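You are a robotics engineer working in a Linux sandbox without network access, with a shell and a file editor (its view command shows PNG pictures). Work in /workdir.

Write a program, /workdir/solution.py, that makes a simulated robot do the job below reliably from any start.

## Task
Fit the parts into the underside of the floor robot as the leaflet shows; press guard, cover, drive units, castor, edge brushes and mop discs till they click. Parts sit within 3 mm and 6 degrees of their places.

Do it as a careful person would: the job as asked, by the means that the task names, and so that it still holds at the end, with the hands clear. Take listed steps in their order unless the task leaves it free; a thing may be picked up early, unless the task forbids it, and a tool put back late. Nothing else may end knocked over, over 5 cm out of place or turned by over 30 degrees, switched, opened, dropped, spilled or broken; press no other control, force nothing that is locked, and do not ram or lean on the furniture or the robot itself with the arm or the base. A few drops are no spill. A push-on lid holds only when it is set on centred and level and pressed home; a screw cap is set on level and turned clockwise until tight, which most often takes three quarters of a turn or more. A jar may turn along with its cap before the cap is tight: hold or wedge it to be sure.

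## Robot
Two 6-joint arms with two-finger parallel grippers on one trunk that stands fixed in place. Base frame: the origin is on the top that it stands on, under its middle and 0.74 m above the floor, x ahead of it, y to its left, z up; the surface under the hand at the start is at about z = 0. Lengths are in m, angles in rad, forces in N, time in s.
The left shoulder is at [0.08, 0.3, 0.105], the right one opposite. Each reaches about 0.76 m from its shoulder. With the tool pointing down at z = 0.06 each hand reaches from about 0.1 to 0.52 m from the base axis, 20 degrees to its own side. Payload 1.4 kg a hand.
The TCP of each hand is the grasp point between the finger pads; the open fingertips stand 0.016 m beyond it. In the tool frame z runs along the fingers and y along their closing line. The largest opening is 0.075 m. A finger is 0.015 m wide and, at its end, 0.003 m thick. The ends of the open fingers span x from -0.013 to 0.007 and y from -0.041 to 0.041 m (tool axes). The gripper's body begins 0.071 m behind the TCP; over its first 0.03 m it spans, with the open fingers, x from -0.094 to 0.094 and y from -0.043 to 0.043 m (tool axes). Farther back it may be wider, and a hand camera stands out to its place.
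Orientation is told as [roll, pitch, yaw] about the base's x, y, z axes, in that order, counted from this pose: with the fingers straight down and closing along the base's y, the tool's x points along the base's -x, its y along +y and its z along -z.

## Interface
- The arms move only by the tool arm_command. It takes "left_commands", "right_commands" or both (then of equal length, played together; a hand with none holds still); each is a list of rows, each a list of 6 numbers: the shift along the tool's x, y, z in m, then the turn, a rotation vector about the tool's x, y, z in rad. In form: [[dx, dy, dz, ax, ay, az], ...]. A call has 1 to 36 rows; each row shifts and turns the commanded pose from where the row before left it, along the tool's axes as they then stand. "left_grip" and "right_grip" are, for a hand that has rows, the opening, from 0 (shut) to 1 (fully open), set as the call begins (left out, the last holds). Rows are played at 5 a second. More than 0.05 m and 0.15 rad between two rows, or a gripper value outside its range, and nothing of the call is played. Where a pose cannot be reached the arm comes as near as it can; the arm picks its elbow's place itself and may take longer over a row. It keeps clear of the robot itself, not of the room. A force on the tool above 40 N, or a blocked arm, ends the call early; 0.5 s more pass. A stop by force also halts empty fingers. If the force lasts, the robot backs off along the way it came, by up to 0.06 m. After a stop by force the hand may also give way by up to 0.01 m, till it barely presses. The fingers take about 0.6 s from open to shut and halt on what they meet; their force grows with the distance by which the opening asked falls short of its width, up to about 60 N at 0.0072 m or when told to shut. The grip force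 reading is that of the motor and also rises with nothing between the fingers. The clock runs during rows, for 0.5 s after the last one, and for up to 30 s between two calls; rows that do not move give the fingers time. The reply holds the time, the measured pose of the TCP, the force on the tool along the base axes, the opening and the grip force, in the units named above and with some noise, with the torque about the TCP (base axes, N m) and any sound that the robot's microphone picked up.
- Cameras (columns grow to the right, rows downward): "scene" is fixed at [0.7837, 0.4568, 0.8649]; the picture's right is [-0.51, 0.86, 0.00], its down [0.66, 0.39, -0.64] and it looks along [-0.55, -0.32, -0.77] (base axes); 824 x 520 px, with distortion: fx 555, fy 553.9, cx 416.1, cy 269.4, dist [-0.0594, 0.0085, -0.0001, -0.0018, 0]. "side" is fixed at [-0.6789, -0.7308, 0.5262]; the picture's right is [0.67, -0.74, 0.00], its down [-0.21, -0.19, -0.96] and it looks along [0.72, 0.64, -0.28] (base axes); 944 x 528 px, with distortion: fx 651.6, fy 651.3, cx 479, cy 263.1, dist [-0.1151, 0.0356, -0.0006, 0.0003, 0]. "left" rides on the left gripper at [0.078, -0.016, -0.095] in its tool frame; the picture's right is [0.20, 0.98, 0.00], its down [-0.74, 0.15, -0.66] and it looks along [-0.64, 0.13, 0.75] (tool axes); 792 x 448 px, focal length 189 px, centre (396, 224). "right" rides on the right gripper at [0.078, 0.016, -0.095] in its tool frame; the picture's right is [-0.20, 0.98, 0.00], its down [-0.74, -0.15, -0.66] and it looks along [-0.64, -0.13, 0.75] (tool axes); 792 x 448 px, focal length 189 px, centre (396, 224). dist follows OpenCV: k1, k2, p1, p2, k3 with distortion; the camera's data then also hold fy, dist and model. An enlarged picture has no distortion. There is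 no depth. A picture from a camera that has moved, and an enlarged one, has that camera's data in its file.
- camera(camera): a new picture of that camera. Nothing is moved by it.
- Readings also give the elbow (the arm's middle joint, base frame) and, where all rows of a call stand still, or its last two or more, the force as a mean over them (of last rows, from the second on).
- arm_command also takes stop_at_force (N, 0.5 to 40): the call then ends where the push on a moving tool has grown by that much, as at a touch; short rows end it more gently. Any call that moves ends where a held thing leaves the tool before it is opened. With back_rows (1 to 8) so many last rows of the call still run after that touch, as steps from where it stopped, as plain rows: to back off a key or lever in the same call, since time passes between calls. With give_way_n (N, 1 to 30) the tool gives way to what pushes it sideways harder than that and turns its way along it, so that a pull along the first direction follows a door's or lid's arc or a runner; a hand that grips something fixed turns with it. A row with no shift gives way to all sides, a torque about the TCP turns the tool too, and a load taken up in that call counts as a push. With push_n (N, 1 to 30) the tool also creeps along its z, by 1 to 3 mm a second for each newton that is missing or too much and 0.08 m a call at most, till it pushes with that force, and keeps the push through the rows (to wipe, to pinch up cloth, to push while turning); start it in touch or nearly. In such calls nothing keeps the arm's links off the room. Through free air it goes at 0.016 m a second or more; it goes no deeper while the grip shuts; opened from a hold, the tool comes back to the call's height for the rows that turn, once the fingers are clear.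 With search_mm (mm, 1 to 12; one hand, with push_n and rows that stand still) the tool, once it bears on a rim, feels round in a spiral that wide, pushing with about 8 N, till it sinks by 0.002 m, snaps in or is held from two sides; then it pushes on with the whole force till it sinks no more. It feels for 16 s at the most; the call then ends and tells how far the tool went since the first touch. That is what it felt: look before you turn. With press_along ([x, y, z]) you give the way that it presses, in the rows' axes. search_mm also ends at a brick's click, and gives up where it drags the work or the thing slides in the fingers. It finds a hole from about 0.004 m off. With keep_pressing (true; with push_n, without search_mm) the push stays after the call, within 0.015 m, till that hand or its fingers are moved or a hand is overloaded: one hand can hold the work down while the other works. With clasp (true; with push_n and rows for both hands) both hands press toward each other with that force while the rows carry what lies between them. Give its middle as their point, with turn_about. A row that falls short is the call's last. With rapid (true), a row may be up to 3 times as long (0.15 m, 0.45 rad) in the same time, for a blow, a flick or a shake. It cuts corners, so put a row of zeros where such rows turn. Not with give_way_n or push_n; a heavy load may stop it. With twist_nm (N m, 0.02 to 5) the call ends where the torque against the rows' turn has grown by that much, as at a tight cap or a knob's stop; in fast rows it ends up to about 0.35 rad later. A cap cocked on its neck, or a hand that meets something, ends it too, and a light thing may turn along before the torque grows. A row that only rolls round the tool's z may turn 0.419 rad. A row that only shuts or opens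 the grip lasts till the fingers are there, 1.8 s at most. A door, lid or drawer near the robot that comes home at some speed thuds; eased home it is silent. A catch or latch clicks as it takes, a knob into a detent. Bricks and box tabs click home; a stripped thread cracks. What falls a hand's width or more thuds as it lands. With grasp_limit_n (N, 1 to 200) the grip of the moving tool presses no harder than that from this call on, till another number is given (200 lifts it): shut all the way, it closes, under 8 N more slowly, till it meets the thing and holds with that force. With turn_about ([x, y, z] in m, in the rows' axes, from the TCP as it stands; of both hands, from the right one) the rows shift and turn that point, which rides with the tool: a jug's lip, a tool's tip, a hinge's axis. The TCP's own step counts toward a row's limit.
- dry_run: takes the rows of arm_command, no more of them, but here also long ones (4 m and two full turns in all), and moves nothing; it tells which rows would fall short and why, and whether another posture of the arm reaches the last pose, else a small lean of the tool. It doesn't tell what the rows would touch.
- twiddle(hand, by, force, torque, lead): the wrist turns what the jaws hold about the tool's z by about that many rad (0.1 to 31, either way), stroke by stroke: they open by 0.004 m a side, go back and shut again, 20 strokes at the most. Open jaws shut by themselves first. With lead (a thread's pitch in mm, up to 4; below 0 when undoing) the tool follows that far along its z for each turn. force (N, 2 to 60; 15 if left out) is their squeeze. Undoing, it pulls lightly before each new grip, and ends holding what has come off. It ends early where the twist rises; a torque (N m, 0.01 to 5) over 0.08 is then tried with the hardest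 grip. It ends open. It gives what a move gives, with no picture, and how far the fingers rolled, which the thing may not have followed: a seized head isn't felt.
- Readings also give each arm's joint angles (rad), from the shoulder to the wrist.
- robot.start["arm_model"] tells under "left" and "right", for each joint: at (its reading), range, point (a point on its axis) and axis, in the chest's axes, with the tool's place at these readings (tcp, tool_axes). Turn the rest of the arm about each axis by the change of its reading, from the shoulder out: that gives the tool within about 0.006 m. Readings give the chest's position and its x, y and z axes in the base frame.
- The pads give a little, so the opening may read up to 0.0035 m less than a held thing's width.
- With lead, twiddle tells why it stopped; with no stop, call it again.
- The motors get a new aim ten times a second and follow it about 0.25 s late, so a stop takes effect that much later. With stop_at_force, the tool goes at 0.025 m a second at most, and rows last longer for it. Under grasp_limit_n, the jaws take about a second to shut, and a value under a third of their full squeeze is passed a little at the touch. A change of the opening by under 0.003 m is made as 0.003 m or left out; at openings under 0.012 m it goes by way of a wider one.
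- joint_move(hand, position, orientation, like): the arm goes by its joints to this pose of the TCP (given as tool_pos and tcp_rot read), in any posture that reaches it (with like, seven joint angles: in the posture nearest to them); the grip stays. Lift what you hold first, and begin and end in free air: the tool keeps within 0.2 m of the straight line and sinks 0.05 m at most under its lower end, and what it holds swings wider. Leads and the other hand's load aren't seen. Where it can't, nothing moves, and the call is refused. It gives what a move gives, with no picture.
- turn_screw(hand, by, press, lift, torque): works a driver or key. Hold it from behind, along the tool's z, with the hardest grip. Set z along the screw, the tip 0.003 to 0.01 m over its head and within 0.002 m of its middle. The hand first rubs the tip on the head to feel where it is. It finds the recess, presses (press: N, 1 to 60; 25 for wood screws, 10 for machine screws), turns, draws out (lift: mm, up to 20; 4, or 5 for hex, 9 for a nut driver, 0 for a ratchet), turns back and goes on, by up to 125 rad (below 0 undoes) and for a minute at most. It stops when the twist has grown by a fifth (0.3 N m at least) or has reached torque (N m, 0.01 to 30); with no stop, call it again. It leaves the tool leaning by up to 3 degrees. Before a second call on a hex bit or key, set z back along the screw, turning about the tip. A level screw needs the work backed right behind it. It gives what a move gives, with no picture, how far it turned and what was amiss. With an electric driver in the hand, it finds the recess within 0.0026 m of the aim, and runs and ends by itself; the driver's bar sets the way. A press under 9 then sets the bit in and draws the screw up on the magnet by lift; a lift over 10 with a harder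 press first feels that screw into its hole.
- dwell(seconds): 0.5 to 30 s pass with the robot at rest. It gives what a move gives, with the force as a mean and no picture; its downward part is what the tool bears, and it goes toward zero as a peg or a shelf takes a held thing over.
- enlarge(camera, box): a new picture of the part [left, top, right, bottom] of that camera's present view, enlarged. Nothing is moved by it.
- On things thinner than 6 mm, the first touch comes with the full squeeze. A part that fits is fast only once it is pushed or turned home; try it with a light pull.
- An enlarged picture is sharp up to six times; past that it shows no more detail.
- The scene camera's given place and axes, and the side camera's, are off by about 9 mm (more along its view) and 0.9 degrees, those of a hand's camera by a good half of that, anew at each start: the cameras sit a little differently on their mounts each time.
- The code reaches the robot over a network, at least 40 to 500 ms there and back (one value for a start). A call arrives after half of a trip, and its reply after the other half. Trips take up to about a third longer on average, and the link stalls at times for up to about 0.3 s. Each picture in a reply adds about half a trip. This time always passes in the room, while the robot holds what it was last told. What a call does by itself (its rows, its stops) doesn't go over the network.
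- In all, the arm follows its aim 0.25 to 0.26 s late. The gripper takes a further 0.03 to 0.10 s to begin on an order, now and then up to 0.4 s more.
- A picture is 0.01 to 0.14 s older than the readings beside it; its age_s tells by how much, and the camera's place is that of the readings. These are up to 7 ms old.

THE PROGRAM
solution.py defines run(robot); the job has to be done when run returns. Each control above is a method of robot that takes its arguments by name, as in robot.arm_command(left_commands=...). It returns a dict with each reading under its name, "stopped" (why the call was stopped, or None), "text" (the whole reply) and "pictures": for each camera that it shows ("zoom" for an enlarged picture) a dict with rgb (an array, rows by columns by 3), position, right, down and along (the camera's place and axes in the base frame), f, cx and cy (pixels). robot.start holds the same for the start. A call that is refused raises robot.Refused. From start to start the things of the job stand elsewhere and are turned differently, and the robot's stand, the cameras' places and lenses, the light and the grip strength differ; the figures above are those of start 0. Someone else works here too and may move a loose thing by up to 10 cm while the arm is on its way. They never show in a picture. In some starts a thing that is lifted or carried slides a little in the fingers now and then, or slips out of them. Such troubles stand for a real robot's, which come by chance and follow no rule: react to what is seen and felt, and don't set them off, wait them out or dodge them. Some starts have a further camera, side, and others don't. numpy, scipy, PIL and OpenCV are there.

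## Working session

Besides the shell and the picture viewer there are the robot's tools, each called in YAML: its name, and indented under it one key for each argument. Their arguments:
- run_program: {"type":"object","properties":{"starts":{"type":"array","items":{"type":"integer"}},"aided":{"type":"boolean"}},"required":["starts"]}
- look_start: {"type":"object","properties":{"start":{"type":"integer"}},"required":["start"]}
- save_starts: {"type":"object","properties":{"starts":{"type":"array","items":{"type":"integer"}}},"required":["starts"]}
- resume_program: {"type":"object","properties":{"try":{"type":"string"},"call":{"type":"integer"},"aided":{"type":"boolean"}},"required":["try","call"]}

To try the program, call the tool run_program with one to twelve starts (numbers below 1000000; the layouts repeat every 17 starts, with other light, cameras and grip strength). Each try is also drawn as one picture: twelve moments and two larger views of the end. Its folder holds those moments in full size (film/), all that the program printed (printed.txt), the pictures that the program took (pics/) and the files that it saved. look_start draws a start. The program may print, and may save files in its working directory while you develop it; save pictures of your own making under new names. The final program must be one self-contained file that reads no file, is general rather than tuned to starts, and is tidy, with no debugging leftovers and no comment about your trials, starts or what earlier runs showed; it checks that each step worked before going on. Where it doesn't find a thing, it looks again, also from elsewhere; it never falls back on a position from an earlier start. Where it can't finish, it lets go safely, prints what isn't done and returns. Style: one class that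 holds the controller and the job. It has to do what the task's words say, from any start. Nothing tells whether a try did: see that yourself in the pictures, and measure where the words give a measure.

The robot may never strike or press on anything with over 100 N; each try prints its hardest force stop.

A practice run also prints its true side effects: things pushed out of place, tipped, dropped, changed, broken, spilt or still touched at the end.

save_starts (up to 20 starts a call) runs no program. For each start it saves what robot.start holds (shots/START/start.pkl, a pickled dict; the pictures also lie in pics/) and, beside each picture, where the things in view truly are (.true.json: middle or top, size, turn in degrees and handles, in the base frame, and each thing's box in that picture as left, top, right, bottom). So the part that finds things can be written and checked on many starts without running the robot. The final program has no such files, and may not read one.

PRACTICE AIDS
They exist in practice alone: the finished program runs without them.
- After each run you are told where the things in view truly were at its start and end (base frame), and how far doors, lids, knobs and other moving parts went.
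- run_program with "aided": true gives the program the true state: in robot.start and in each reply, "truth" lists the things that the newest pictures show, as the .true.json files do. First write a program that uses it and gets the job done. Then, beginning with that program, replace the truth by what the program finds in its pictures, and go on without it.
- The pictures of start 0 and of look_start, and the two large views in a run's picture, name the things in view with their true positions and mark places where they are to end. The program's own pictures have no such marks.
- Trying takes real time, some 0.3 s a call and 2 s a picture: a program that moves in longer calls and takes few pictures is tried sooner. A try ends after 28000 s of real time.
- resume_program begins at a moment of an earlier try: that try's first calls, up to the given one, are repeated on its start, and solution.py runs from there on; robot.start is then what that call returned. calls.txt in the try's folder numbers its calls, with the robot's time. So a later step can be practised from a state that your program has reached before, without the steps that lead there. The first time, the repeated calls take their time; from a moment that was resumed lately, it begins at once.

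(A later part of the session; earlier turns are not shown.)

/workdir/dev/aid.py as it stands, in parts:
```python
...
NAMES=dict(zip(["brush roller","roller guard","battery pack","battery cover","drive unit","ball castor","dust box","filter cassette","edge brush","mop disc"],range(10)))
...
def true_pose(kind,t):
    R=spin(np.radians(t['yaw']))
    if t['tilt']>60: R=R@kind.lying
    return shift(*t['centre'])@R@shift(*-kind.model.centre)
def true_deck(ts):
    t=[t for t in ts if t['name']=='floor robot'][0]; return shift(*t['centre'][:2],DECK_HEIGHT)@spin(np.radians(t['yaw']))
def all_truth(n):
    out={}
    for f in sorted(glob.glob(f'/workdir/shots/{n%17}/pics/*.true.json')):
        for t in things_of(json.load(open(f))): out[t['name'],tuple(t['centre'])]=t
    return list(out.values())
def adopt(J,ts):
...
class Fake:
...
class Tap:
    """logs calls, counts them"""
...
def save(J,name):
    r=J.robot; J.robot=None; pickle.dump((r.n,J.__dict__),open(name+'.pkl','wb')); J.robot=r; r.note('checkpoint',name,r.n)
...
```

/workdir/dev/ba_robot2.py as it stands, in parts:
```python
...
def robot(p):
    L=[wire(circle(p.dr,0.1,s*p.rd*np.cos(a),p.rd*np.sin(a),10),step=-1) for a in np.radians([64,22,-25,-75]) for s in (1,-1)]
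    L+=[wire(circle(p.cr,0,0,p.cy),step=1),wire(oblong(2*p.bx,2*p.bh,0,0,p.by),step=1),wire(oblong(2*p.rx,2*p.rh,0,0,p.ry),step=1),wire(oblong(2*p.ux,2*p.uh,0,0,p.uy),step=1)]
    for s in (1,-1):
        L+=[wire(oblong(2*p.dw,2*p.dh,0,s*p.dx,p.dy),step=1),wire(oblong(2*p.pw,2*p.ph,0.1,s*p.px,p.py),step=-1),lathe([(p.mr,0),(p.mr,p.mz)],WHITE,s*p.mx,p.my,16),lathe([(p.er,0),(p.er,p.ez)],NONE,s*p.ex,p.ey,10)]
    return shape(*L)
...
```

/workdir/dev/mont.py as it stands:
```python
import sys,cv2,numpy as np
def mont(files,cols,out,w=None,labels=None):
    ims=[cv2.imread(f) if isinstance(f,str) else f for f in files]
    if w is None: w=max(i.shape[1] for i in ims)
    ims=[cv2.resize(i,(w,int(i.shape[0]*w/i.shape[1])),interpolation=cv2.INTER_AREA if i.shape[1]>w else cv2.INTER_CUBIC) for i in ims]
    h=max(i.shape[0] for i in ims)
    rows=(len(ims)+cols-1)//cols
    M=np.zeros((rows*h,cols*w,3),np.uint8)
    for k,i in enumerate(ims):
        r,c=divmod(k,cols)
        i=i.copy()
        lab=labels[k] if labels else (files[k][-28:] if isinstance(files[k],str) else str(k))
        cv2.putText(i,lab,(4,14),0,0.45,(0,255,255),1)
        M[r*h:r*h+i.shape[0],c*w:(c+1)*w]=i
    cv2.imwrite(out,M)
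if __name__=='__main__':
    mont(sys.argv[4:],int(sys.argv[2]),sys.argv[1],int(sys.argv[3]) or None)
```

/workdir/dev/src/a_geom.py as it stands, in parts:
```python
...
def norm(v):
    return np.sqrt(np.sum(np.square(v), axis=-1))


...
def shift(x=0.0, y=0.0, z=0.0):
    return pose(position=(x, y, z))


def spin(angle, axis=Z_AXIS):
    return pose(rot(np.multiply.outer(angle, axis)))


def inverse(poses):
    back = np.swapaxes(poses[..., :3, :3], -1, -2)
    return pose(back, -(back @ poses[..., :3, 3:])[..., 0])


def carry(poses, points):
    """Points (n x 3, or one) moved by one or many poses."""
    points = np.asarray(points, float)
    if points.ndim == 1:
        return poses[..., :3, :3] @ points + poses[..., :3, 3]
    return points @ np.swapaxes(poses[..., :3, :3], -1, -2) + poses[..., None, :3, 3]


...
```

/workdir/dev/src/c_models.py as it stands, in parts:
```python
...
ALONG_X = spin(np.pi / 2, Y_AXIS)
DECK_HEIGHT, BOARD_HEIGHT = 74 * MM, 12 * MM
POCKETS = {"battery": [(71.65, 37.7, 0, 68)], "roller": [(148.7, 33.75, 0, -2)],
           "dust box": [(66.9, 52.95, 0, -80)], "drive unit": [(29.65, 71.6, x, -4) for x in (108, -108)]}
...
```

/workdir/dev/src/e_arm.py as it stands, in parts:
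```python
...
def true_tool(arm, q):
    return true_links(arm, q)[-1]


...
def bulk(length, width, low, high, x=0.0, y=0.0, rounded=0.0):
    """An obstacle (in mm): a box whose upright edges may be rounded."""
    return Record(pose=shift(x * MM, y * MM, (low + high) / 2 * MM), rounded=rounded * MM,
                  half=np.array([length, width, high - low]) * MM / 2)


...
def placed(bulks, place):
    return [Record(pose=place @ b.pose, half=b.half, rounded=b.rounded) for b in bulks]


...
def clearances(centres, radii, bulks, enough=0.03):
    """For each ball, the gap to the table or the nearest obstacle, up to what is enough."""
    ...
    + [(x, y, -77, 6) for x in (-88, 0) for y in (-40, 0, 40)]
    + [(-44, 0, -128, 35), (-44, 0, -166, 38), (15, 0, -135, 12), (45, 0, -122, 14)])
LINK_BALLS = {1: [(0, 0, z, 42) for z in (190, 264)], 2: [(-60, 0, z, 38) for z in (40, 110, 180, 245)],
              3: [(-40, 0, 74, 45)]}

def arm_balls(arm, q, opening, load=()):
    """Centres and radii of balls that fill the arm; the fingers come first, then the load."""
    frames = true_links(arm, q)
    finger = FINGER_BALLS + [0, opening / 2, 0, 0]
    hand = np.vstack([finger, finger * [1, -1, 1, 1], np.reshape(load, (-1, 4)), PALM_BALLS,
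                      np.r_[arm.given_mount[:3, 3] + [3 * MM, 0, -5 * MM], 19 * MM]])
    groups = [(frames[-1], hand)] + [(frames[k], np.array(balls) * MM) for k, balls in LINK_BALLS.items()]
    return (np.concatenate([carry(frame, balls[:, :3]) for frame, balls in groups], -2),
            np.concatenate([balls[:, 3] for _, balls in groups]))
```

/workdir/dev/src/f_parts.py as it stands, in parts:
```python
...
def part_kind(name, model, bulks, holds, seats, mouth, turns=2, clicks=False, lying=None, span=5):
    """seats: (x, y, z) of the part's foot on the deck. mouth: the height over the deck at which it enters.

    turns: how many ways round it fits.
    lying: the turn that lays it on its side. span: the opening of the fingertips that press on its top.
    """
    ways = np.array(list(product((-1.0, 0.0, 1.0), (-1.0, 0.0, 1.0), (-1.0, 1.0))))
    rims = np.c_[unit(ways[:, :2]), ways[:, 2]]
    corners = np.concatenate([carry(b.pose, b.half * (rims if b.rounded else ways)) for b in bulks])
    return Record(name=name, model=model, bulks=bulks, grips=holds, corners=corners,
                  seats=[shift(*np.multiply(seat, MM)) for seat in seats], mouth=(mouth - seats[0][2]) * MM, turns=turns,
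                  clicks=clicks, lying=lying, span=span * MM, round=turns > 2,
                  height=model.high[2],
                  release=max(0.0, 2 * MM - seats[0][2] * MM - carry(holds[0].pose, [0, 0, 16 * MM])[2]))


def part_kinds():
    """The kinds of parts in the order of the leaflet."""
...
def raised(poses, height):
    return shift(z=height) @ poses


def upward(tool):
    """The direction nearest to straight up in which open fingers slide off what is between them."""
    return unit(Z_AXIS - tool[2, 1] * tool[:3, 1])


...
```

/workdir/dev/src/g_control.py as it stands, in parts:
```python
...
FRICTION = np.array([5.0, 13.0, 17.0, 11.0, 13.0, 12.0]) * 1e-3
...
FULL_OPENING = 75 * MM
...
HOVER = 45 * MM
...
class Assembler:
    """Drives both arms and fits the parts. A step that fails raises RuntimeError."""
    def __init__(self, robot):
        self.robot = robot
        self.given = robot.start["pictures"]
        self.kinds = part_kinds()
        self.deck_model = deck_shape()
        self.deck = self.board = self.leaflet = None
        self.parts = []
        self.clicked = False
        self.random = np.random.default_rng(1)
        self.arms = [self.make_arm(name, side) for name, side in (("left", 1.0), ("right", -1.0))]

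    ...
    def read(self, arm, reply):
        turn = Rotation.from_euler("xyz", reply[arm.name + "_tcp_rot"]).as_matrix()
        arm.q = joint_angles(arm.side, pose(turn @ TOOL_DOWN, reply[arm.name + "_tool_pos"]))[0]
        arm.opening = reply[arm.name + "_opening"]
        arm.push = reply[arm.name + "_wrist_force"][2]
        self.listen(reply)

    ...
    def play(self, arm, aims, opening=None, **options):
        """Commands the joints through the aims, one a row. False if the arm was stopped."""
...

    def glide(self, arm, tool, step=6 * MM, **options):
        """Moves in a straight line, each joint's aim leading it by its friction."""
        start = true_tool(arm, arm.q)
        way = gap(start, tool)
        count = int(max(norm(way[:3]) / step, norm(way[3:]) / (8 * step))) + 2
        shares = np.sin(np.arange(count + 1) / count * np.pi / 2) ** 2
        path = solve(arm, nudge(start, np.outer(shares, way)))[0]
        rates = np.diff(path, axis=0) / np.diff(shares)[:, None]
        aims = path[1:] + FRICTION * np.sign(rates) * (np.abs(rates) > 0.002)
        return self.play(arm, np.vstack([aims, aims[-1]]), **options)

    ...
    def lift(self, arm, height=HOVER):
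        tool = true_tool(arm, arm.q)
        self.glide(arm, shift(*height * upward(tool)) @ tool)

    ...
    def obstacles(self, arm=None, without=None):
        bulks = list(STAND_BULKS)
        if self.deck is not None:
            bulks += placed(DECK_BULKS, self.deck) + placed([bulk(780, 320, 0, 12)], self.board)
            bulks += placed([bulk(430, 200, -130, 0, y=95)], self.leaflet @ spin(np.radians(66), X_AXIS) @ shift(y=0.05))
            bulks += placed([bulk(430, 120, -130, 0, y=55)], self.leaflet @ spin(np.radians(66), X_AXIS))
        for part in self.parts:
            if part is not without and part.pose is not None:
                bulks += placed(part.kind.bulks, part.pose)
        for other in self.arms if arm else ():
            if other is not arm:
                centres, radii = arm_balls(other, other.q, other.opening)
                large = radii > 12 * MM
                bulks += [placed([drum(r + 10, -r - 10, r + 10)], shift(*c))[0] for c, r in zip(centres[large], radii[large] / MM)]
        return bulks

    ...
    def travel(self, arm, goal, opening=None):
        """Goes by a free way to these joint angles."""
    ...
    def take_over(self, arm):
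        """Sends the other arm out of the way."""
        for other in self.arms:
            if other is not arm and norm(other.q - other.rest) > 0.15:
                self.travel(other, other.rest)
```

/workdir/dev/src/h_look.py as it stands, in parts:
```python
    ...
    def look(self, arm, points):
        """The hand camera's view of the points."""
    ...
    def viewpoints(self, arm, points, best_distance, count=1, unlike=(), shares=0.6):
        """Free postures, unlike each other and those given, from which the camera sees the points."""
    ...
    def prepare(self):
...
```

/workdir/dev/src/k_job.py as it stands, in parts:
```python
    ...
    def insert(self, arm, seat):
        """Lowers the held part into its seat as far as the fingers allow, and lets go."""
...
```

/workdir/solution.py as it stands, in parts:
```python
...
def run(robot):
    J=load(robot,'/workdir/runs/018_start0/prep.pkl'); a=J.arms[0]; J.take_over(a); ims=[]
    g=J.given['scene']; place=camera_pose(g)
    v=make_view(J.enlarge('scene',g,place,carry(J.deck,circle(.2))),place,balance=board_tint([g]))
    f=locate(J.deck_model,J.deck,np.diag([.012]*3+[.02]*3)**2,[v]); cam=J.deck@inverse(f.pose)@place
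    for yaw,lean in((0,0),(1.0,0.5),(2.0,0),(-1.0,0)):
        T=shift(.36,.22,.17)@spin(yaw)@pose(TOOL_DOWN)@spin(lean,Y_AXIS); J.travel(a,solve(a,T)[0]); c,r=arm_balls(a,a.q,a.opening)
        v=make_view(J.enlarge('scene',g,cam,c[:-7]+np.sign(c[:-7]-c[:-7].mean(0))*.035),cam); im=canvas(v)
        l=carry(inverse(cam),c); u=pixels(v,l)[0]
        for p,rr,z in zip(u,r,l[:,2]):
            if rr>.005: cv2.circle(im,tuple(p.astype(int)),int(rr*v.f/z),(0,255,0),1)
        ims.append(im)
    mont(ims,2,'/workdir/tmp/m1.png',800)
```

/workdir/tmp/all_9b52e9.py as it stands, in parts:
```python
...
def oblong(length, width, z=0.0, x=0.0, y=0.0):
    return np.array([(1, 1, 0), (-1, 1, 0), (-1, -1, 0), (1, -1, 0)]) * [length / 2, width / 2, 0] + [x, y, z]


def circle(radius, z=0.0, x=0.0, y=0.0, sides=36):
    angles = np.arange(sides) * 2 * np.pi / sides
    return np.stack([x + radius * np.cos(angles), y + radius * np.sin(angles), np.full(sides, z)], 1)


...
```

```bash
cd /workdir/dev; cat src/k_job.py aid.py lib.py
```

```text
    # -------------------------------------------------------- parts in view

    def sight_part(self, arm, part, sigmas, axes=np.eye(3), coarse=True):
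        """Looks at a part and fits its model, starting from where it should be."""
        kind = part.kind
        margin = 2.5 * max(sigmas[:3]) + 6 * MM
        corners = kind.corners + margin * np.sign(kind.corners - kind.model.centre)
        view = self.covered(self.look(arm, carry(part.pose, corners)), part)
        view.blockers.append((self.deck_model.hulls, self.deck))
        covariance = np.linalg.inv(framed(axes, sigmas))
        if kind.round:
            keep = np.eye(6)
            keep[3:, 3:] -= 0.99 * np.outer(part.pose[:3, 2], part.pose[:3, 2])
            covariance = keep @ covariance @ keep.T
        found = locate(kind.model, part.pose, covariance, [view], coarse)
        self.trace("part", view, kind.model, found, part.pose)
        return found

    def sight_loose(self, arm, part, sigmas, coarse=True):
        found = self.sight_part(arm, part, sigmas, coarse=coarse)
        if found.quality < SEEN:
            self.lose(part, "is not where it was")
        part.pose = found.pose

    def sight_held(self, arm):
        """Measures how the held part sits in the fingers."""
        part, tool = arm.part, true_tool(arm, arm.q)
        part.pose = tool @ arm.held
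        if abs(arm.opening - arm.width) < 5 * MM:
            for sigmas in ([2 * MM, 0.6 * MM, 2.5 * MM, 0.02, 0.06, 0.02], [6 * MM, MM, 6 * MM, 0.04, 0.25, 0.04]):
                found = self.sight_part(arm, part, sigmas, tool[:3, :3])
                if found.edge > 0.68:
                    break
            if found.quality > SEEN:
                part.pose, arm.held = found.pose, inverse(tool) @ found.pose
                return
        raise RuntimeError(f"the {part.kind.name} is not held as it should be")

    def deck_here(self, arm):
        """The floor robot's pose as this arm's camera sees it from where it is."""
        view = self.covered(self.look(arm, carry(self.deck, circle(0.14))))
        found = locate(self.deck_model, self.deck, np.diag([3 * MM] * 3 + [0.015] * 3) ** 2, [view])
        self.trace("deck", view, self.deck_model, found, self.deck)
        if found.edge < 0.6:
            raise RuntimeError("the floor robot is not where it was")
        return found.pose

    def lose(self, part, why):
        part.last, part.pose = part.pose, None
        raise RuntimeError(f"the {part.kind.name} {why}")

    # -------------------------------------------------------- carrying

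    def pick(self, move):
        part, arm, grip = move.part, move.arm, move.grip
        part.pose = move.start
        rise = upward(part.pose @ grip.pose)
        tips = carry(grip.pose, FINGERTIPS)
        above = (part.kind.corners @ part.pose[:3, :3].T @ rise).max() - (tips @ part.pose[:3, :3].T @ rise).min()
        self.take_over(arm)
        hover = shift(*max(HOVER, above + 15 * MM) * rise) @ part.pose @ grip.pose
        self.travel(arm, solve(arm, hover)[0], move.opening)
        self.sight_loose(arm, part, [4 * MM, 4 * MM, 2 * MM, 0.025, 0.025, 0.08])
        self.reach(arm, shift(*(min(above, 20 * MM) + 4 * MM) * rise) @ part.pose @ grip.pose, tolerance=1.5 * MM)
        self.sight_loose(arm, part, [1.5 * MM, 1.5 * MM, MM, 0.02, 0.02, 0.03], coarse=False)
        self.reach(arm, part.pose @ grip.pose, tolerance=1.5 * MM, tries=3)
        self.set_grip(arm, 0.0, grasp_limit_n=SQUEEZE)
        arm.part, arm.width, arm.held = part, grip.width, inverse(true_tool(arm, arm.q)) @ part.pose
        part.clicked, part.presses = False, 0
        if abs(arm.opening - arm.width) < 5 * MM:
            self.glide(arm, raised(true_tool(arm, arm.q), 25 * MM))
        self.sight_held(arm)

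    def let_go(self, arm):
        arm.part.pose = true_tool(arm, arm.q) @ arm.held
        self.set_grip(arm, arm.width + 8 * MM)
        arm.part = None
        self.lift(arm)

    def set_down(self, arm, place):
        part = arm.part
        self.travel(arm, solve(arm, raised(place, 25 * MM) @ inverse(arm.held))[0])
        self.sight_held(arm)
        self.reach(arm, raised(place, 3 * MM) @ inverse(arm.held), tolerance=2 * MM, tries=3)
        foot = carry(true_tool(arm, arm.q) @ arm.held, part.kind.corners)[:, 2].min()
        self.dip(arm, foot - carry(place, part.kind.corners)[:, 2].min() + 3 * MM, carry(arm.held, part.kind.model.centre))
        self.let_go(arm)
        part.pose = place

    # -------------------------------------------------------- fitting

    def align(self, arm, seat, height, tolerance=0.9 * MM):
        """Brings the held part to a height over its seat and returns the seat as seen from there."""
        kind = arm.part.kind
        weights = [1, 1, 0.4, 0.02, 0.02, 0 if kind.round else kind.model.radius]
        for attempt in range(4):
            self.sight_held(arm)
            seen = self.deck_here(arm) @ seat
            miss = gap(arm.part.pose, raised(seen, height))
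            self.trace("miss", miss)
            if attempt == 3 or norm(miss * weights) < tolerance * (1 + 0.4 * attempt):
                return seen
            self.reach(arm, raised(seen, height) @ inverse(arm.held), tolerance=tolerance, pivot=arm.held[:3, 3], tries=4)

    def insert(self, arm, seat):
        """Lowers the held part into its seat as far as the fingers allow, and lets go."""
        part, kind = arm.part, arm.part.kind
        self.travel(arm, solve(arm, raised(self.deck @ seat, kind.mouth + 22 * MM) @ inverse(arm.held))[0])
        for _ in range(4):
            seen = self.align(arm, seat, kind.mouth + 3 * MM)
            release = max(0.0, 2.5 * MM - carry(seat @ inverse(arm.held), FINGERTIPS)[:, 2].min())
            foot = arm.held[:3, 3]

            def height():
                return carry(true_tool(arm, arm.q), foot)[2] - seen[2, 3]

            def entered():
                return height() < max(kind.mouth - 4.5 * MM, release + 2 * MM)

            self.clicked = False
            self.dip(arm, height() - kind.mouth + 5.5 * MM, foot)
            self.trace("dipped", gap(raised(seen, kind.mouth), true_tool(arm, arm.q) @ arm.held))
            if entered() or self.bear_down(arm, foot, (3, 6, 9), entered):
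                self.glide(arm, raised(seen, release - MM) @ inverse(arm.held), 3 * MM)
                self.trace("down", gap(raised(seen, release), true_tool(arm, arm.q) @ arm.held))
                if kind.clicks and release < 2 * MM:
                    self.bear_down(arm, foot, PRESSES[:-2], lambda: self.clicked)
                part.clicked = self.clicked
                return self.let_go(arm)
            self.glide(arm, raised(seen, kind.mouth + 8 * MM) @ inverse(arm.held))
        raise RuntimeError(f"the {kind.name} does not go in")

    def press_home(self, part, seat):
        """Presses on the top of a part that lies in its seat with the fingertips."""
        kind = part.kind
        part.presses += 1
        arm, tool, tip = self.plan_press(part, seat)
        self.take_over(arm)
        self.travel(arm, solve(arm, raised(self.deck @ tool, 30 * MM))[0], kind.span)
        top = self.deck_here(arm) @ tool
        proud = max(0.0, carry(inverse(self.deck @ seat) @ part.pose, kind.model.corners)[:, 2].max() - kind.height)
        self.reach(arm, raised(top, proud + 4 * MM), tolerance=1.2 * MM, pivot=tip)
        self.clicked = False
        self.dip(arm, proud + 6 * MM, tip)
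        self.bear_down(arm, tip, PRESSES if kind.clicks else PRESSES[:2], lambda: self.clicked)
        part.clicked |= self.clicked
        self.lift(arm, 35 * MM)
        self.set_grip(arm, FULL_OPENING)
        return arm

    def check_seat(self, arm, part, seat):
        """Measures how a part lies in its seat and marks it as fitted if it is home."""
        kind = part.kind
        deck = self.deck_here(arm)
        tries = []
        for height in (0.0, kind.mouth):
            part.pose = raised(deck @ seat, height)
            tries.append(self.sight_part(arm, part, [1.5 * MM, 1.5 * MM, 2 * MM + height / 3] + [0.02 + 4 * height] * 2 + [0.02]))
            if tries[-1].edge > 0.72:
                break
        found = max(tries, key=lambda found: found.quality)
        part.pose = self.deck @ inverse(deck) @ found.pose
        miss = gap(self.deck @ seat, part.pose, kind.model.centre)
        self.trace("seated", miss)
        if part.clicked or (found.quality > SEEN and norm(miss[:3]) < 2.3 * MM and norm(miss[3:5]) < 0.07
                            and (not kind.clicks or part.presses > 1)):
            part.seat, part.pose = seat, self.deck @ seat
        elif found.quality < SEEN:
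            self.lose(part, "is not in its place")

    def advance(self, kind):
        """Takes the next step toward fitting a part of this kind."""
        loose = [part for part in self.parts if part.kind is kind and part.seat is None]
        taken = [part.seat[:3, 3] for part in self.parts if part.kind is kind and part.seat is not None]
        seats = [seat for seat in kind.seats if all(norm(seat[:3, 3] - spot) > MM for spot in taken)]
        for part in loose:
            if part.pose is None:
                self.search(part)
        for part, seat in product(loose, seats):
            relative = inverse(self.deck @ seat) @ part.pose
            way = spins(kind)[np.argmin(tilt_of(relative) + norm(gap(spins(kind), relative)[:, 3:]))]
            miss = gap(way, relative)
            if norm(miss[:2]) < 3 * MM and miss[2] < kind.mouth - 2 * MM and norm(miss[3:]) < 0.2 and part.presses < 2:
                return self.check_seat(self.press_home(part, seat @ way), part, seat @ way)
        move = self.best_move(loose, seats)
        self.trace("move", move)
        self.pick(move)
        if move.seat is None:
            return self.set_down(move.arm, move.stand @ move.way)
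        self.insert(move.arm, move.seat @ move.way)
        self.check_seat(move.arm, move.part, move.seat @ move.way)

    def trace(self, *args):
        pass
from lib import *
NAMES=dict(zip(["brush roller","roller guard","battery pack","battery cover","drive unit","ball castor","dust box","filter cassette","edge brush","mop disc"],range(10)))
def things_of(d):
    return d if isinstance(d,list) else d.get('things',d)
def true_pose(kind,t):
    R=spin(np.radians(t['yaw']))
    if t['tilt']>60: R=R@kind.lying
    return shift(*t['centre'])@R@shift(*-kind.model.centre)
def true_deck(ts):
    t=[t for t in ts if t['name']=='floor robot'][0]; return shift(*t['centre'][:2],DECK_HEIGHT)@spin(np.radians(t['yaw']))
def all_truth(n):
    out={}
    for f in sorted(glob.glob(f'/workdir/shots/{n%17}/pics/*.true.json')):
        for t in things_of(json.load(open(f))): out[t['name'],tuple(t['centre'])]=t
    return list(out.values())
def adopt(J,ts):
    W=J.deck@inverse(true_deck(ts)); J.parts=[]
    if J.board is None: J.board=shift(J.deck[0,3]-0.008,J.deck[1,3])@spin(-np.pi/2); J.leaflet=J.board@shift(y=0.172)
    for t in ts:
        if t['name'] in NAMES:
            k=J.kinds[NAMES[t['name']]]; J.parts.append(Record(kind=k,pose=W@true_pose(k,t),seat=None,tilt=t['tilt'],clicked=False,presses=0))
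        if t['name']=='floor robot board':
            J.board=W@shift(*t['centre'][:2])@spin(np.radians(t['yaw']))
            if J.board[0,1]<0: J.board=J.board@spin(np.pi)
            J.leaflet=J.board@shift(y=0.172)
    for p in J.parts:
        if 1<p.tilt<60:
            c=carry(inverse(J.board),p.pose[:3,3])[:2]; k=np.argmax(np.abs(c)-[.39,.16]); out=J.board[:3,k]*np.sign(c[k])
            p.pose=nudge(p.pose,np.r_[0,0,0,cross(Z_AXIS,out)*np.radians(p.tilt)],p.kind.model.centre)
class Fake:
    def __init__(s,n): s.start=pickle.load(open(f'/workdir/shots/{n}/start.pkl','rb'))
class Tap:
    """logs calls, counts them"""
    def __init__(s,robot,count=0): s.r=robot; s.n=count; s.start=robot.start; s.Refused=robot.Refused; s.f=open('log.txt','a'); s.last=None
    def note(s,*a): print(*a,file=s.f,flush=True)
    def __getattr__(s,name):
        def call(**k):
            s.n+=1; r=getattr(s.r,name)(**k); s.last=r
            o={a:(len(b) if a.endswith('commands') else np.round(b,3) if a!='camera' and a!='hand' else b) for a,b in k.items() if a not in('like','position','orientation')}
            h=k.get('hand') or ('left' if 'left_commands' in k else 'right' if 'right_commands' in k else None)
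            extra=[l for l in r['text'].split('\n') if not l.startswith(('t:','left_','right_','chest','left joints','right joints','stopped'))]
            s.note(s.n,name,' '.join(f'{a}={b}' for a,b in o.items()),*(('z',round(r[h+'_tool_pos'][2]*1e3,1),'F',r[h+'_wrist_force'],'op',r[h+'_opening'],r[h+'_grasp_force']) if h else ()),r['stopped'] or '',' | '.join(extra)[:400] if h else '')
            return r
        return call
def save(J,name):
    r=J.robot; J.robot=None; pickle.dump((r.n,J.__dict__),open(name+'.pkl','wb')); J.robot=r; r.note('checkpoint',name,r.n)
def load(robot,f):
    n,d=pickle.load(open(f,'rb')); J=Assembler.__new__(Assembler); J.__dict__=d; J.robot=Tap(robot,n) if robot else None
    J.kinds=part_kinds(); J.deck_model=deck_shape()
    for p in J.parts: p.kind=[k for k in J.kinds if k.name==p.kind.name][0]
    return J
def fmt(T): return np.r_[T[:3,3]*1e3,np.degrees(rotvec(T[:3,:3]))].round(1)
def fgap(g): return np.r_[g[:3]*1e3,np.degrees(g[3:])].round(1)
def _trace(self,tag,*a):
    if self.robot is None or not hasattr(self.robot,'note'): return
    if len(a)==4:
        view,model,found,start=a
        self.robot.note('   ',tag,f'q {found.quality:.2f} c {found.colour:.2f} e {found.edge:.2f} n {found.count}',fgap(gap(start,found.pose,model.centre)))
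        cv2.imwrite(f'v{self.robot.n:04d}_{tag}.jpg',draw(view,model,found.pose),[1,80])
    elif tag=='move':
        m=a[0]; self.robot.note('>>',self.robot.n,m.part.kind.name,m.arm.name,f'lean {np.degrees(m.grip.lean):.0f} total {m.total:.1f} from',(m.start[:3,3]*1e3).round(),f'tilt {np.degrees(tilt_of(m.start)):.0f} to','seat' if m.seat is not None else f'{(m.stand[:3,3]*1e3).round()} tilt {np.degrees(tilt_of(m.stand)):.0f}')
    elif isinstance(a[0],np.ndarray): self.robot.note(' >',self.robot.n,tag,fgap(a[0]))
    else: self.robot.note('>>',self.robot.n,tag,*a)
Assembler.trace=_trace
def view_of(J,arm,f,opening=None):
    p=loadpic(f); q=joint_angles(arm.side,camera_pose(p)@inverse(arm.given_mount))[0]
    v=make_view(p,true_camera(arm,q),[(hand_shape(arm.opening if opening is None else opening).hulls,true_tool(arm,q))],arm.balance); v.q=q; return v
def pic_of(run,call):
    fs=sorted(glob.glob(run+'/pics/*_zoom.png'),key=lambda f:int(os.path.basename(f).split('_')[0]))
    calls=[int(l.split()[0]) for l in open(run+'/log.txt') if l.split()[1:2]==['enlarge']]
    return fs[calls.index(call)-len(calls)]
import os
os.environ['OPENBLAS_NUM_THREADS']='1'
import glob,os
_d=os.path.dirname(os.path.abspath(__file__))
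_src=''.join(open(_f).read() for _f in sorted(glob.glob(_d+'/src/*.py')))
import hashlib; _f=f'{_d}/../tmp/all_{hashlib.md5(_src.encode()).hexdigest()[:6]}.py'
if not os.path.exists(_f): open(_f,'w').write(_src)
exec(compile(_src,_f,'exec'))
import json,pickle,time
from mont import mont
np.set_printoptions(precision=2,suppress=True,linewidth=200)
def loadpic(f):
    p=json.load(open(f[:-3]+'json')); p['rgb']=np.ascontiguousarray(cv2.imread(f)[:,:,::-1]); return p
def canvas(v,S=1): return cv2.resize(np.clip((v.image[:,:,::-1]/255.)**0.75*330,0,255).astype(np.uint8),None,fx=S,fy=S,interpolation=cv2.INTER_CUBIC)
def draw(v,model,T,im=None,S=1,col=None):
    if im is None: im=canvas(v,S)
    e=visible_edges(model,T,v)
    if len(e.points)<2: return im
    off,w,_=match_edges(v,T,e,1.2,model.centre); u=edge_lines(v,inverse(v.pose)@T,e)[1]
    for a,b in zip(u,w): cv2.circle(im,tuple(np.round(((a+0.5)*S-0.5)*8).astype(int)),7,col or ((0,255,0) if b>0.3 else (0,0,255)),-1,cv2.LINE_AA,3)
    return im
def bundle(build,par,free,obs,blurs=(4,3,2,2,1.5,1.5,1,1,1),prior=None,reg=1.0):
    """obs: records with view, T (pose), optional key; refines shared shape params and each pose"""
    par=dict(par)
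    for blur in blurs:
        cache={}
        H=np.eye(len(free))*reg; g=np.zeros(len(free))
        for o in obs:
            key=getattr(o,'key',None)
            if key not in cache:
                mk=(lambda p:build(Record(**p))) if key is None else (lambda p:build(Record(**p),key))
                cache[key]=mk(par),[mk({**par,k:par[k]+1e-4}) for k in free]
            m,ms=cache[key]
            P=prior if prior is not None else framed(np.eye(3),[.01]*3+[.1]*3)
            f=refine(m,o.T,[o.view],P,(blur,)); o.T=f.pose; o.q=f.support
            e=visible_edges(m,o.T,o.view,2000)
            if len(e.points)<10: continue
            r,w,Jm=match_edges(o.view,o.T,e,blur,m.centre); w=w*e.weight; o.rms=np.sqrt((w*r*r).sum()/w.sum())
            K=np.stack([((((x.points-m.points)[e.index]+(x.bevel-m.bevel)[e.index,None]*e.outward*e.rim[:,None])/1e-4@o.T[:3,:3].T)*Jm[:,:3]).sum(1) if len(x.points)==len(m.points) else 0*r for x in ms],1)
            A=Jm.T@(w[:,None]*Jm)+P; B=Jm.T@(w[:,None]*K); S=np.linalg.solve(A,B)
            H+=K.T@(w[:,None]*K)-B.T@S; g+=K.T@(w*r)-S.T@(Jm.T@(w*r))
        for k,x in zip(free,np.linalg.solve(H,g)): par[k]+=x
    print({k:round(float(par[k]),2) for k in free},'q',np.array([o.q for o in obs]),'rms',round(np.mean([getattr(o,'rms',0) for o in obs]),2))
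    return par

cv2.setNumThreads(1)
```

```bash
cd /workdir; df -h . | tail -1; du -sh runs tmp; cat > dev/t.py <<'E'
from aid import *
im=np.full((900,1600,3),255,np.uint8); K=part_kinds()
P=lambda p:(int(800-p[1]*1000),int(750-p[0]*1000))
cols=[(0,100,255),(128,128,128),(255,0,0),(60,60,60),(0,160,0),(0,0,0),(200,200,0),(0,0,255),(255,0,255),(255,160,60)]
for n in range(17):
    ts=all_truth(n)
    for t in ts:
        if t['name'] in NAMES:
            k=K[NAMES[t['name']]]; c=carry(true_pose(k,t),k.corners)
            cv2.polylines(im,[cv2.convexHull(np.array([P(p) for p in c]))],True,cols[NAMES[t['name']]],1)
        if t['name']=='floor robot board':
            c=carry(shift(*t['centre'])@spin(np.radians(t['yaw'])),oblong(.78,.32)); cv2.polylines(im,[np.array([P(p) for p in c])],True,(200,255,200),1)
    print(n,len([t for t in ts if t['name'] in NAMES]),sorted({t['name'] for t in ts}-set(NAMES)))
for x in np.arange(-.1,.71,.1): cv2.putText(im,f'{x:.1f}',P((x,.79)),0,.5,0)
for y in np.arange(-.7,.71,.1): cv2.putText(im,f'{y:.1f}',P((-.14,y)),0,.5,0)
cv2.imwrite('/workdir/tmp/m1.png',im)
E
cd dev && python t.py | cut -c1-150 | head -20
```

```text
/dev/vda        252G  2.9G   79G   4% /
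1.1G	runs
230M	tmp
0 13 ['floor robot', 'floor robot board', 'floor robot leaflet']
1 13 ['floor robot', 'floor robot board']
2 13 ['floor robot', 'floor robot board', 'floor robot leaflet']
3 13 ['floor robot', 'floor robot board', 'floor robot leaflet']
4 13 ['floor robot', 'floor robot board', 'floor robot leaflet']
5 13 ['floor robot', 'floor robot board', 'floor robot leaflet']
6 13 ['floor robot']
7 13 ['floor robot', 'floor robot board', 'floor robot leaflet']
8 13 ['floor robot', 'floor robot board']
9 13 ['floor robot']
10 13 ['floor robot', 'floor robot board']
11 13 ['floor robot', 'floor robot board', 'floor robot leaflet']
12 13 ['floor robot']
13 13 ['floor robot']
14 13 ['floor robot', 'floor robot board', 'floor robot leaflet']
15 13 ['floor robot', 'floor robot board', 'floor robot leaflet']
16 13 ['floor robot', 'floor robot board']
```

View /workdir/tmp/m1.png

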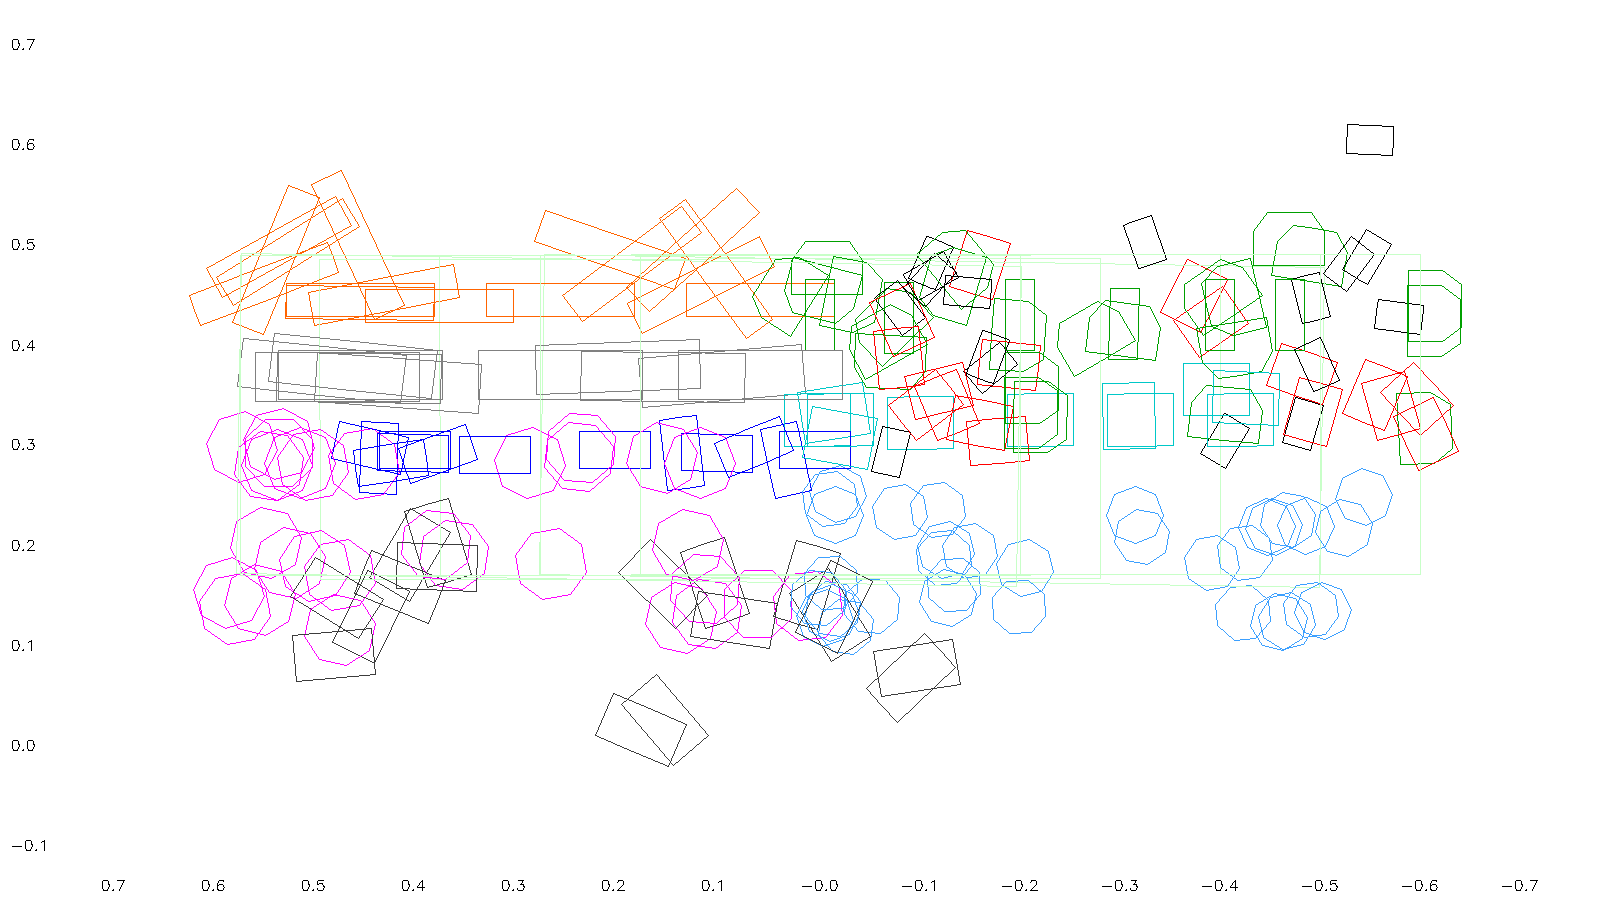

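```bash
cd /workdir/dev; python - <<'E'
import re
def sub(f,a,b,n=1):
    s=open(f).read(); assert s.count(a)>=1,(f,a); open(f,'w').write(s.replace(a,b) if n==0 else s.replace(a,b,n))
sub('src/e_arm.py','3: [(-40, 0, 74, 45)]}','3: [(-40, 0, 74, 45), (-65, 0, 74, 38)]}')
sub('src/e_arm.py','[3 * MM, 0, -5 * MM], 19 * MM]','[5 * MM, 0, -8 * MM], 23 * MM]')
sub('src/e_arm.py','(15, 0, -135, 12), (45, 0, -122, 14)]','(15, 0, -130, 14), (45, 0, -119, 14)]')
sub('src/f_parts.py','product((-1.0, 0.0, 1.0), (-1.0, 0.0, 1.0), (-1.0, 1.0))','product(np.linspace(-1, 1, 5), (-1.0, 0.0, 1.0), (-1.0, 1.0))')
sub('src/g_control.py','''        self.parts = []
''','''        self.parts = [Record(kind=kind, pose=None, last=None, seat=None, clicked=False, presses=0)
                      for kind in self.kinds for _ in kind.seats]
''')
sub('src/g_control.py','''                bulks += placed(part.kind.bulks, part.pose)
''','''                bulks += placed(part.kind.bulks, part.pose)
        if arm and any(part.pose is None for part in self.parts):
            bulks.append(bulk(3000, 3000, 0, 65))
''')
sub('src/g_control.py','def glide(self, arm, tool, step=6 * MM, **options):','def glide(self, arm, tool, step=6 * MM, lead=1.0):')
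sub('src/g_control.py','aims = path[1:] + FRICTION * np.sign','aims = path[1:] + lead * FRICTION * np.sign')
sub('src/g_control.py','return self.play(arm, np.vstack([aims, aims[-1]]), **options)','return self.play(arm, np.vstack([aims, aims[-1]]))')
sub('src/g_control.py','self.glide(arm, shift(*height * upward(tool)) @ tool)','self.glide(arm, shift(*height * upward(tool)) @ tool, lead=1.4)')
sub('src/k_job.py','self.glide(arm, raised(true_tool(arm, arm.q), 25 * MM))','self.glide(arm, raised(true_tool(arm, arm.q), HOVER), lead=1.4)')
sub('aid.py','clicked=False,presses=0))','clicked=False,presses=0,last=None))')
E
cat > src/i_search.py <<'E'

    # -------------------------------------------------------- searching

    def ground(self, spots):
        """The height of the table, the board or the floor robot under each spot."""
        on_board = (np.abs(carry(inverse(self.board), spots)[:, :2]) < BOARD_HALF).all(1)
        on_deck = norm((spots - self.deck[:3, 3])[:, :2]) < 0.137
        return np.where(on_deck, DECK_HEIGHT, on_board * BOARD_HEIGHT)

    def patch_spots(self, middle, with_deck):
        """The spots of a square patch where a missing part may lie."""
        spots = middle + np.mgrid[-15:16, -15:16, 0:1].reshape(3, -1).T * 8 * MM
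        spots[:, 2] = self.ground(spots)
        taken = [body for body in self.obstacles() if body.half[2] > 10 * MM]
        free = clearances(spots + [0, 0, 15 * MM], 0.0, taken) > 4 * MM
        return spots[free & (with_deck | (spots[:, 2] < DECK_HEIGHT))]

    def patch_views(self, spots, count, unlike):
        """Views of the spots from one hand; the postures used are added to unlike."""
        points = spots[::len(spots) // 25 + 1] + [0, 0, 15 * MM]
        for arm in self.arms[::1 if points[:, 1].mean() > 0 else -1]:
            self.take_over(arm)
            views = []
            for q in self.viewpoints(arm, points, 0.27, count, unlike):
                unlike.append(q)
                with suppress(RuntimeError):
                    self.travel(arm, q, FULL_OPENING)
                    views.append(self.look(arm, (spots[::7, None] + circle(0.045, 0.02, sides=8)).reshape(-1, 3)))
            if views:
                return views
        return []

    def patches(self):
        """The middles of the patches around the board, the likeliest first."""
        middles = np.array(list(product(np.arange(-0.6, 0.61, 0.24), np.arange(-0.44, 0.45, 0.22), [0])))
        middles = middles[np.argsort(norm((np.abs(middles) - [0.28, 0, 0]) * [1, 0.9, 1]) + 0.1 * middles[:, 1])]
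        middles = carry(self.board, middles)
        return [m for m in middles if min(norm(m[:2] - [0.06, y]) for y in (0.3, -0.3)) < 0.66 and m[0] > -0.15]
E
python - <<'E'
s=open('/workdir/dev/src/c_models.py').read()
s=s.replace("DECK_HEIGHT, BOARD_HEIGHT = 74 * MM, 12 * MM\n","DECK_HEIGHT, BOARD_HEIGHT, BOARD_HALF = 74 * MM, 12 * MM, np.array([0.39, 0.16])\n")
open('/workdir/dev/src/c_models.py','w').write(s)
E
cat > t.py <<'E'
from aid import *
for n in range(17):
    ts=all_truth(n); d={t['name']:t for t in ts}
    if 'floor robot leaflet' in d:
        b,l,r=d['floor robot board'],d['floor robot leaflet'],d['floor robot']
        B=shift(*b['centre'][:2])@spin(np.radians(b['yaw'])); 
        if B[0,1]<0: B=B@spin(np.pi)
        print(n,b['yaw'],l['yaw'],l.get('tilt'),l['size'],carry(inverse(B),l['centre'])*1e3,carry(inverse(B),r['centre'])*1e3)
J=Assembler(Fake(0)); J.deck=true_deck(all_truth(0)); P=J.parts; adopt(J,all_truth(0)); J.parts=P
for m in J.patches():
    s=J.patch_spots(m,False); print(m,len(s),end='; ')
E
python t.py
```

```text
0 -90.0 -91.0 0 [0.42, 0.193, 0.265] [ -3. 277. 133.] [ 0.  8. 49.]
2 -90.0 -90.0 0 [0.42, 0.193, 0.265] [  0. 270. 133.] [-13.   7.  49.]
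3 -90.0 -90.0 0 [0.42, 0.193, 0.265] [  0. 270. 133.] [ 0.  8. 49.]
4 -90.0 -90.0 0 [0.42, 0.193, 0.265] [ 20. 274. 133.] [ 0.  8. 49.]
5 -90.0 -90.0 0 [0.42, 0.193, 0.265] [  0. 270. 133.] [ 0.  8. 49.]
7 -90.0 -90.0 0 [0.42, 0.193, 0.265] [  0. 270. 133.] [ 0.  8. 49.]
11 -90.0 -91.0 0 [0.42, 0.193, 0.265] [ -5. 274. 133.] [ 0.  8. 49.]
14 -90.0 -90.0 0 [0.42, 0.193, 0.265] [  0. 270. 133.] [ 0.  8. 49.]
15 -91.0 -90.0 0 [0.42, 0.193, 0.265] [ -3.8  274.98 133.  ] [-0.14  8.   49.  ]
[0.33 0.53 0.  ] 961; [ 0.34 -0.19  0.  ] 961; [0.34 0.05 0.  ] 471; [0.34 0.29 0.  ] 472; [0.11 0.53 0.  ] 948; [ 0.12 -0.19  0.  ] 744; [0.12 0.05 0.  ] 815; [0.11 0.29 0.  ] 540; [0.55 0.53 0.  ] 961; [ 0.56 -0.19  0.  ] 961; [0.56 0.05 0.  ] 356; [0.56 0.29 0.  ] 356; [0.33 0.77 0.  ] 961; [ 0.34 -0.43  0.  ] 961; [ 0.12 -0.43  0.  ] 775; [0.11 0.77 0.  ] 961; [-0.1  -0.19  0.  ] 929; [-0.11  0.53  0.  ] 959; [-0.1   0.05  0.  ] 840; [-0.1   0.29  0.  ] 905; [ 0.56 -0.43  0.  ] 961; [-0.11  0.77  0.  ] 961; [-0.1  -0.43  0.  ] 935; 
```

```bash
cd /workdir; cat > solution.py <<'E'
import sys; sys.path.insert(0,'/workdir/dev')
from aid import *
def run(robot):
    t0=time.time(); J=Assembler(Tap(robot)); J.prepare(); save(J,'prep'); t1=time.time()
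    data=[]
    def slim(v): return dict(pose=v.pose,f=v.f,middle=v.middle,balance=v.balance,tool=v.blockers[0][1],call=J.robot.n)
    look=J.look; rec=[]
    def look2(arm,points):
        v=look(arm,points); rec.append(slim(v)); return v
    J.look=look2
    P=J.patches()[:14]
    for m in sorted(P,key=lambda m:-m[1]):
        s=J.patch_spots(m,False); rec.clear(); J.patch_views(s,3,[]); data.append((m,list(rec)))
    pickle.dump(data,open('views.pkl','wb'))
    print('prep',round(t1-t0),'views',round(time.time()-t1),[len(d[1]) for d in data],[len(a.sightings) for a in J.arms])
E
(while true; do free -m | awk 'NR==2{print $3}'; sleep 10; done > tmp/mem.txt 2>&1 &)
```

```text
(no output)
```

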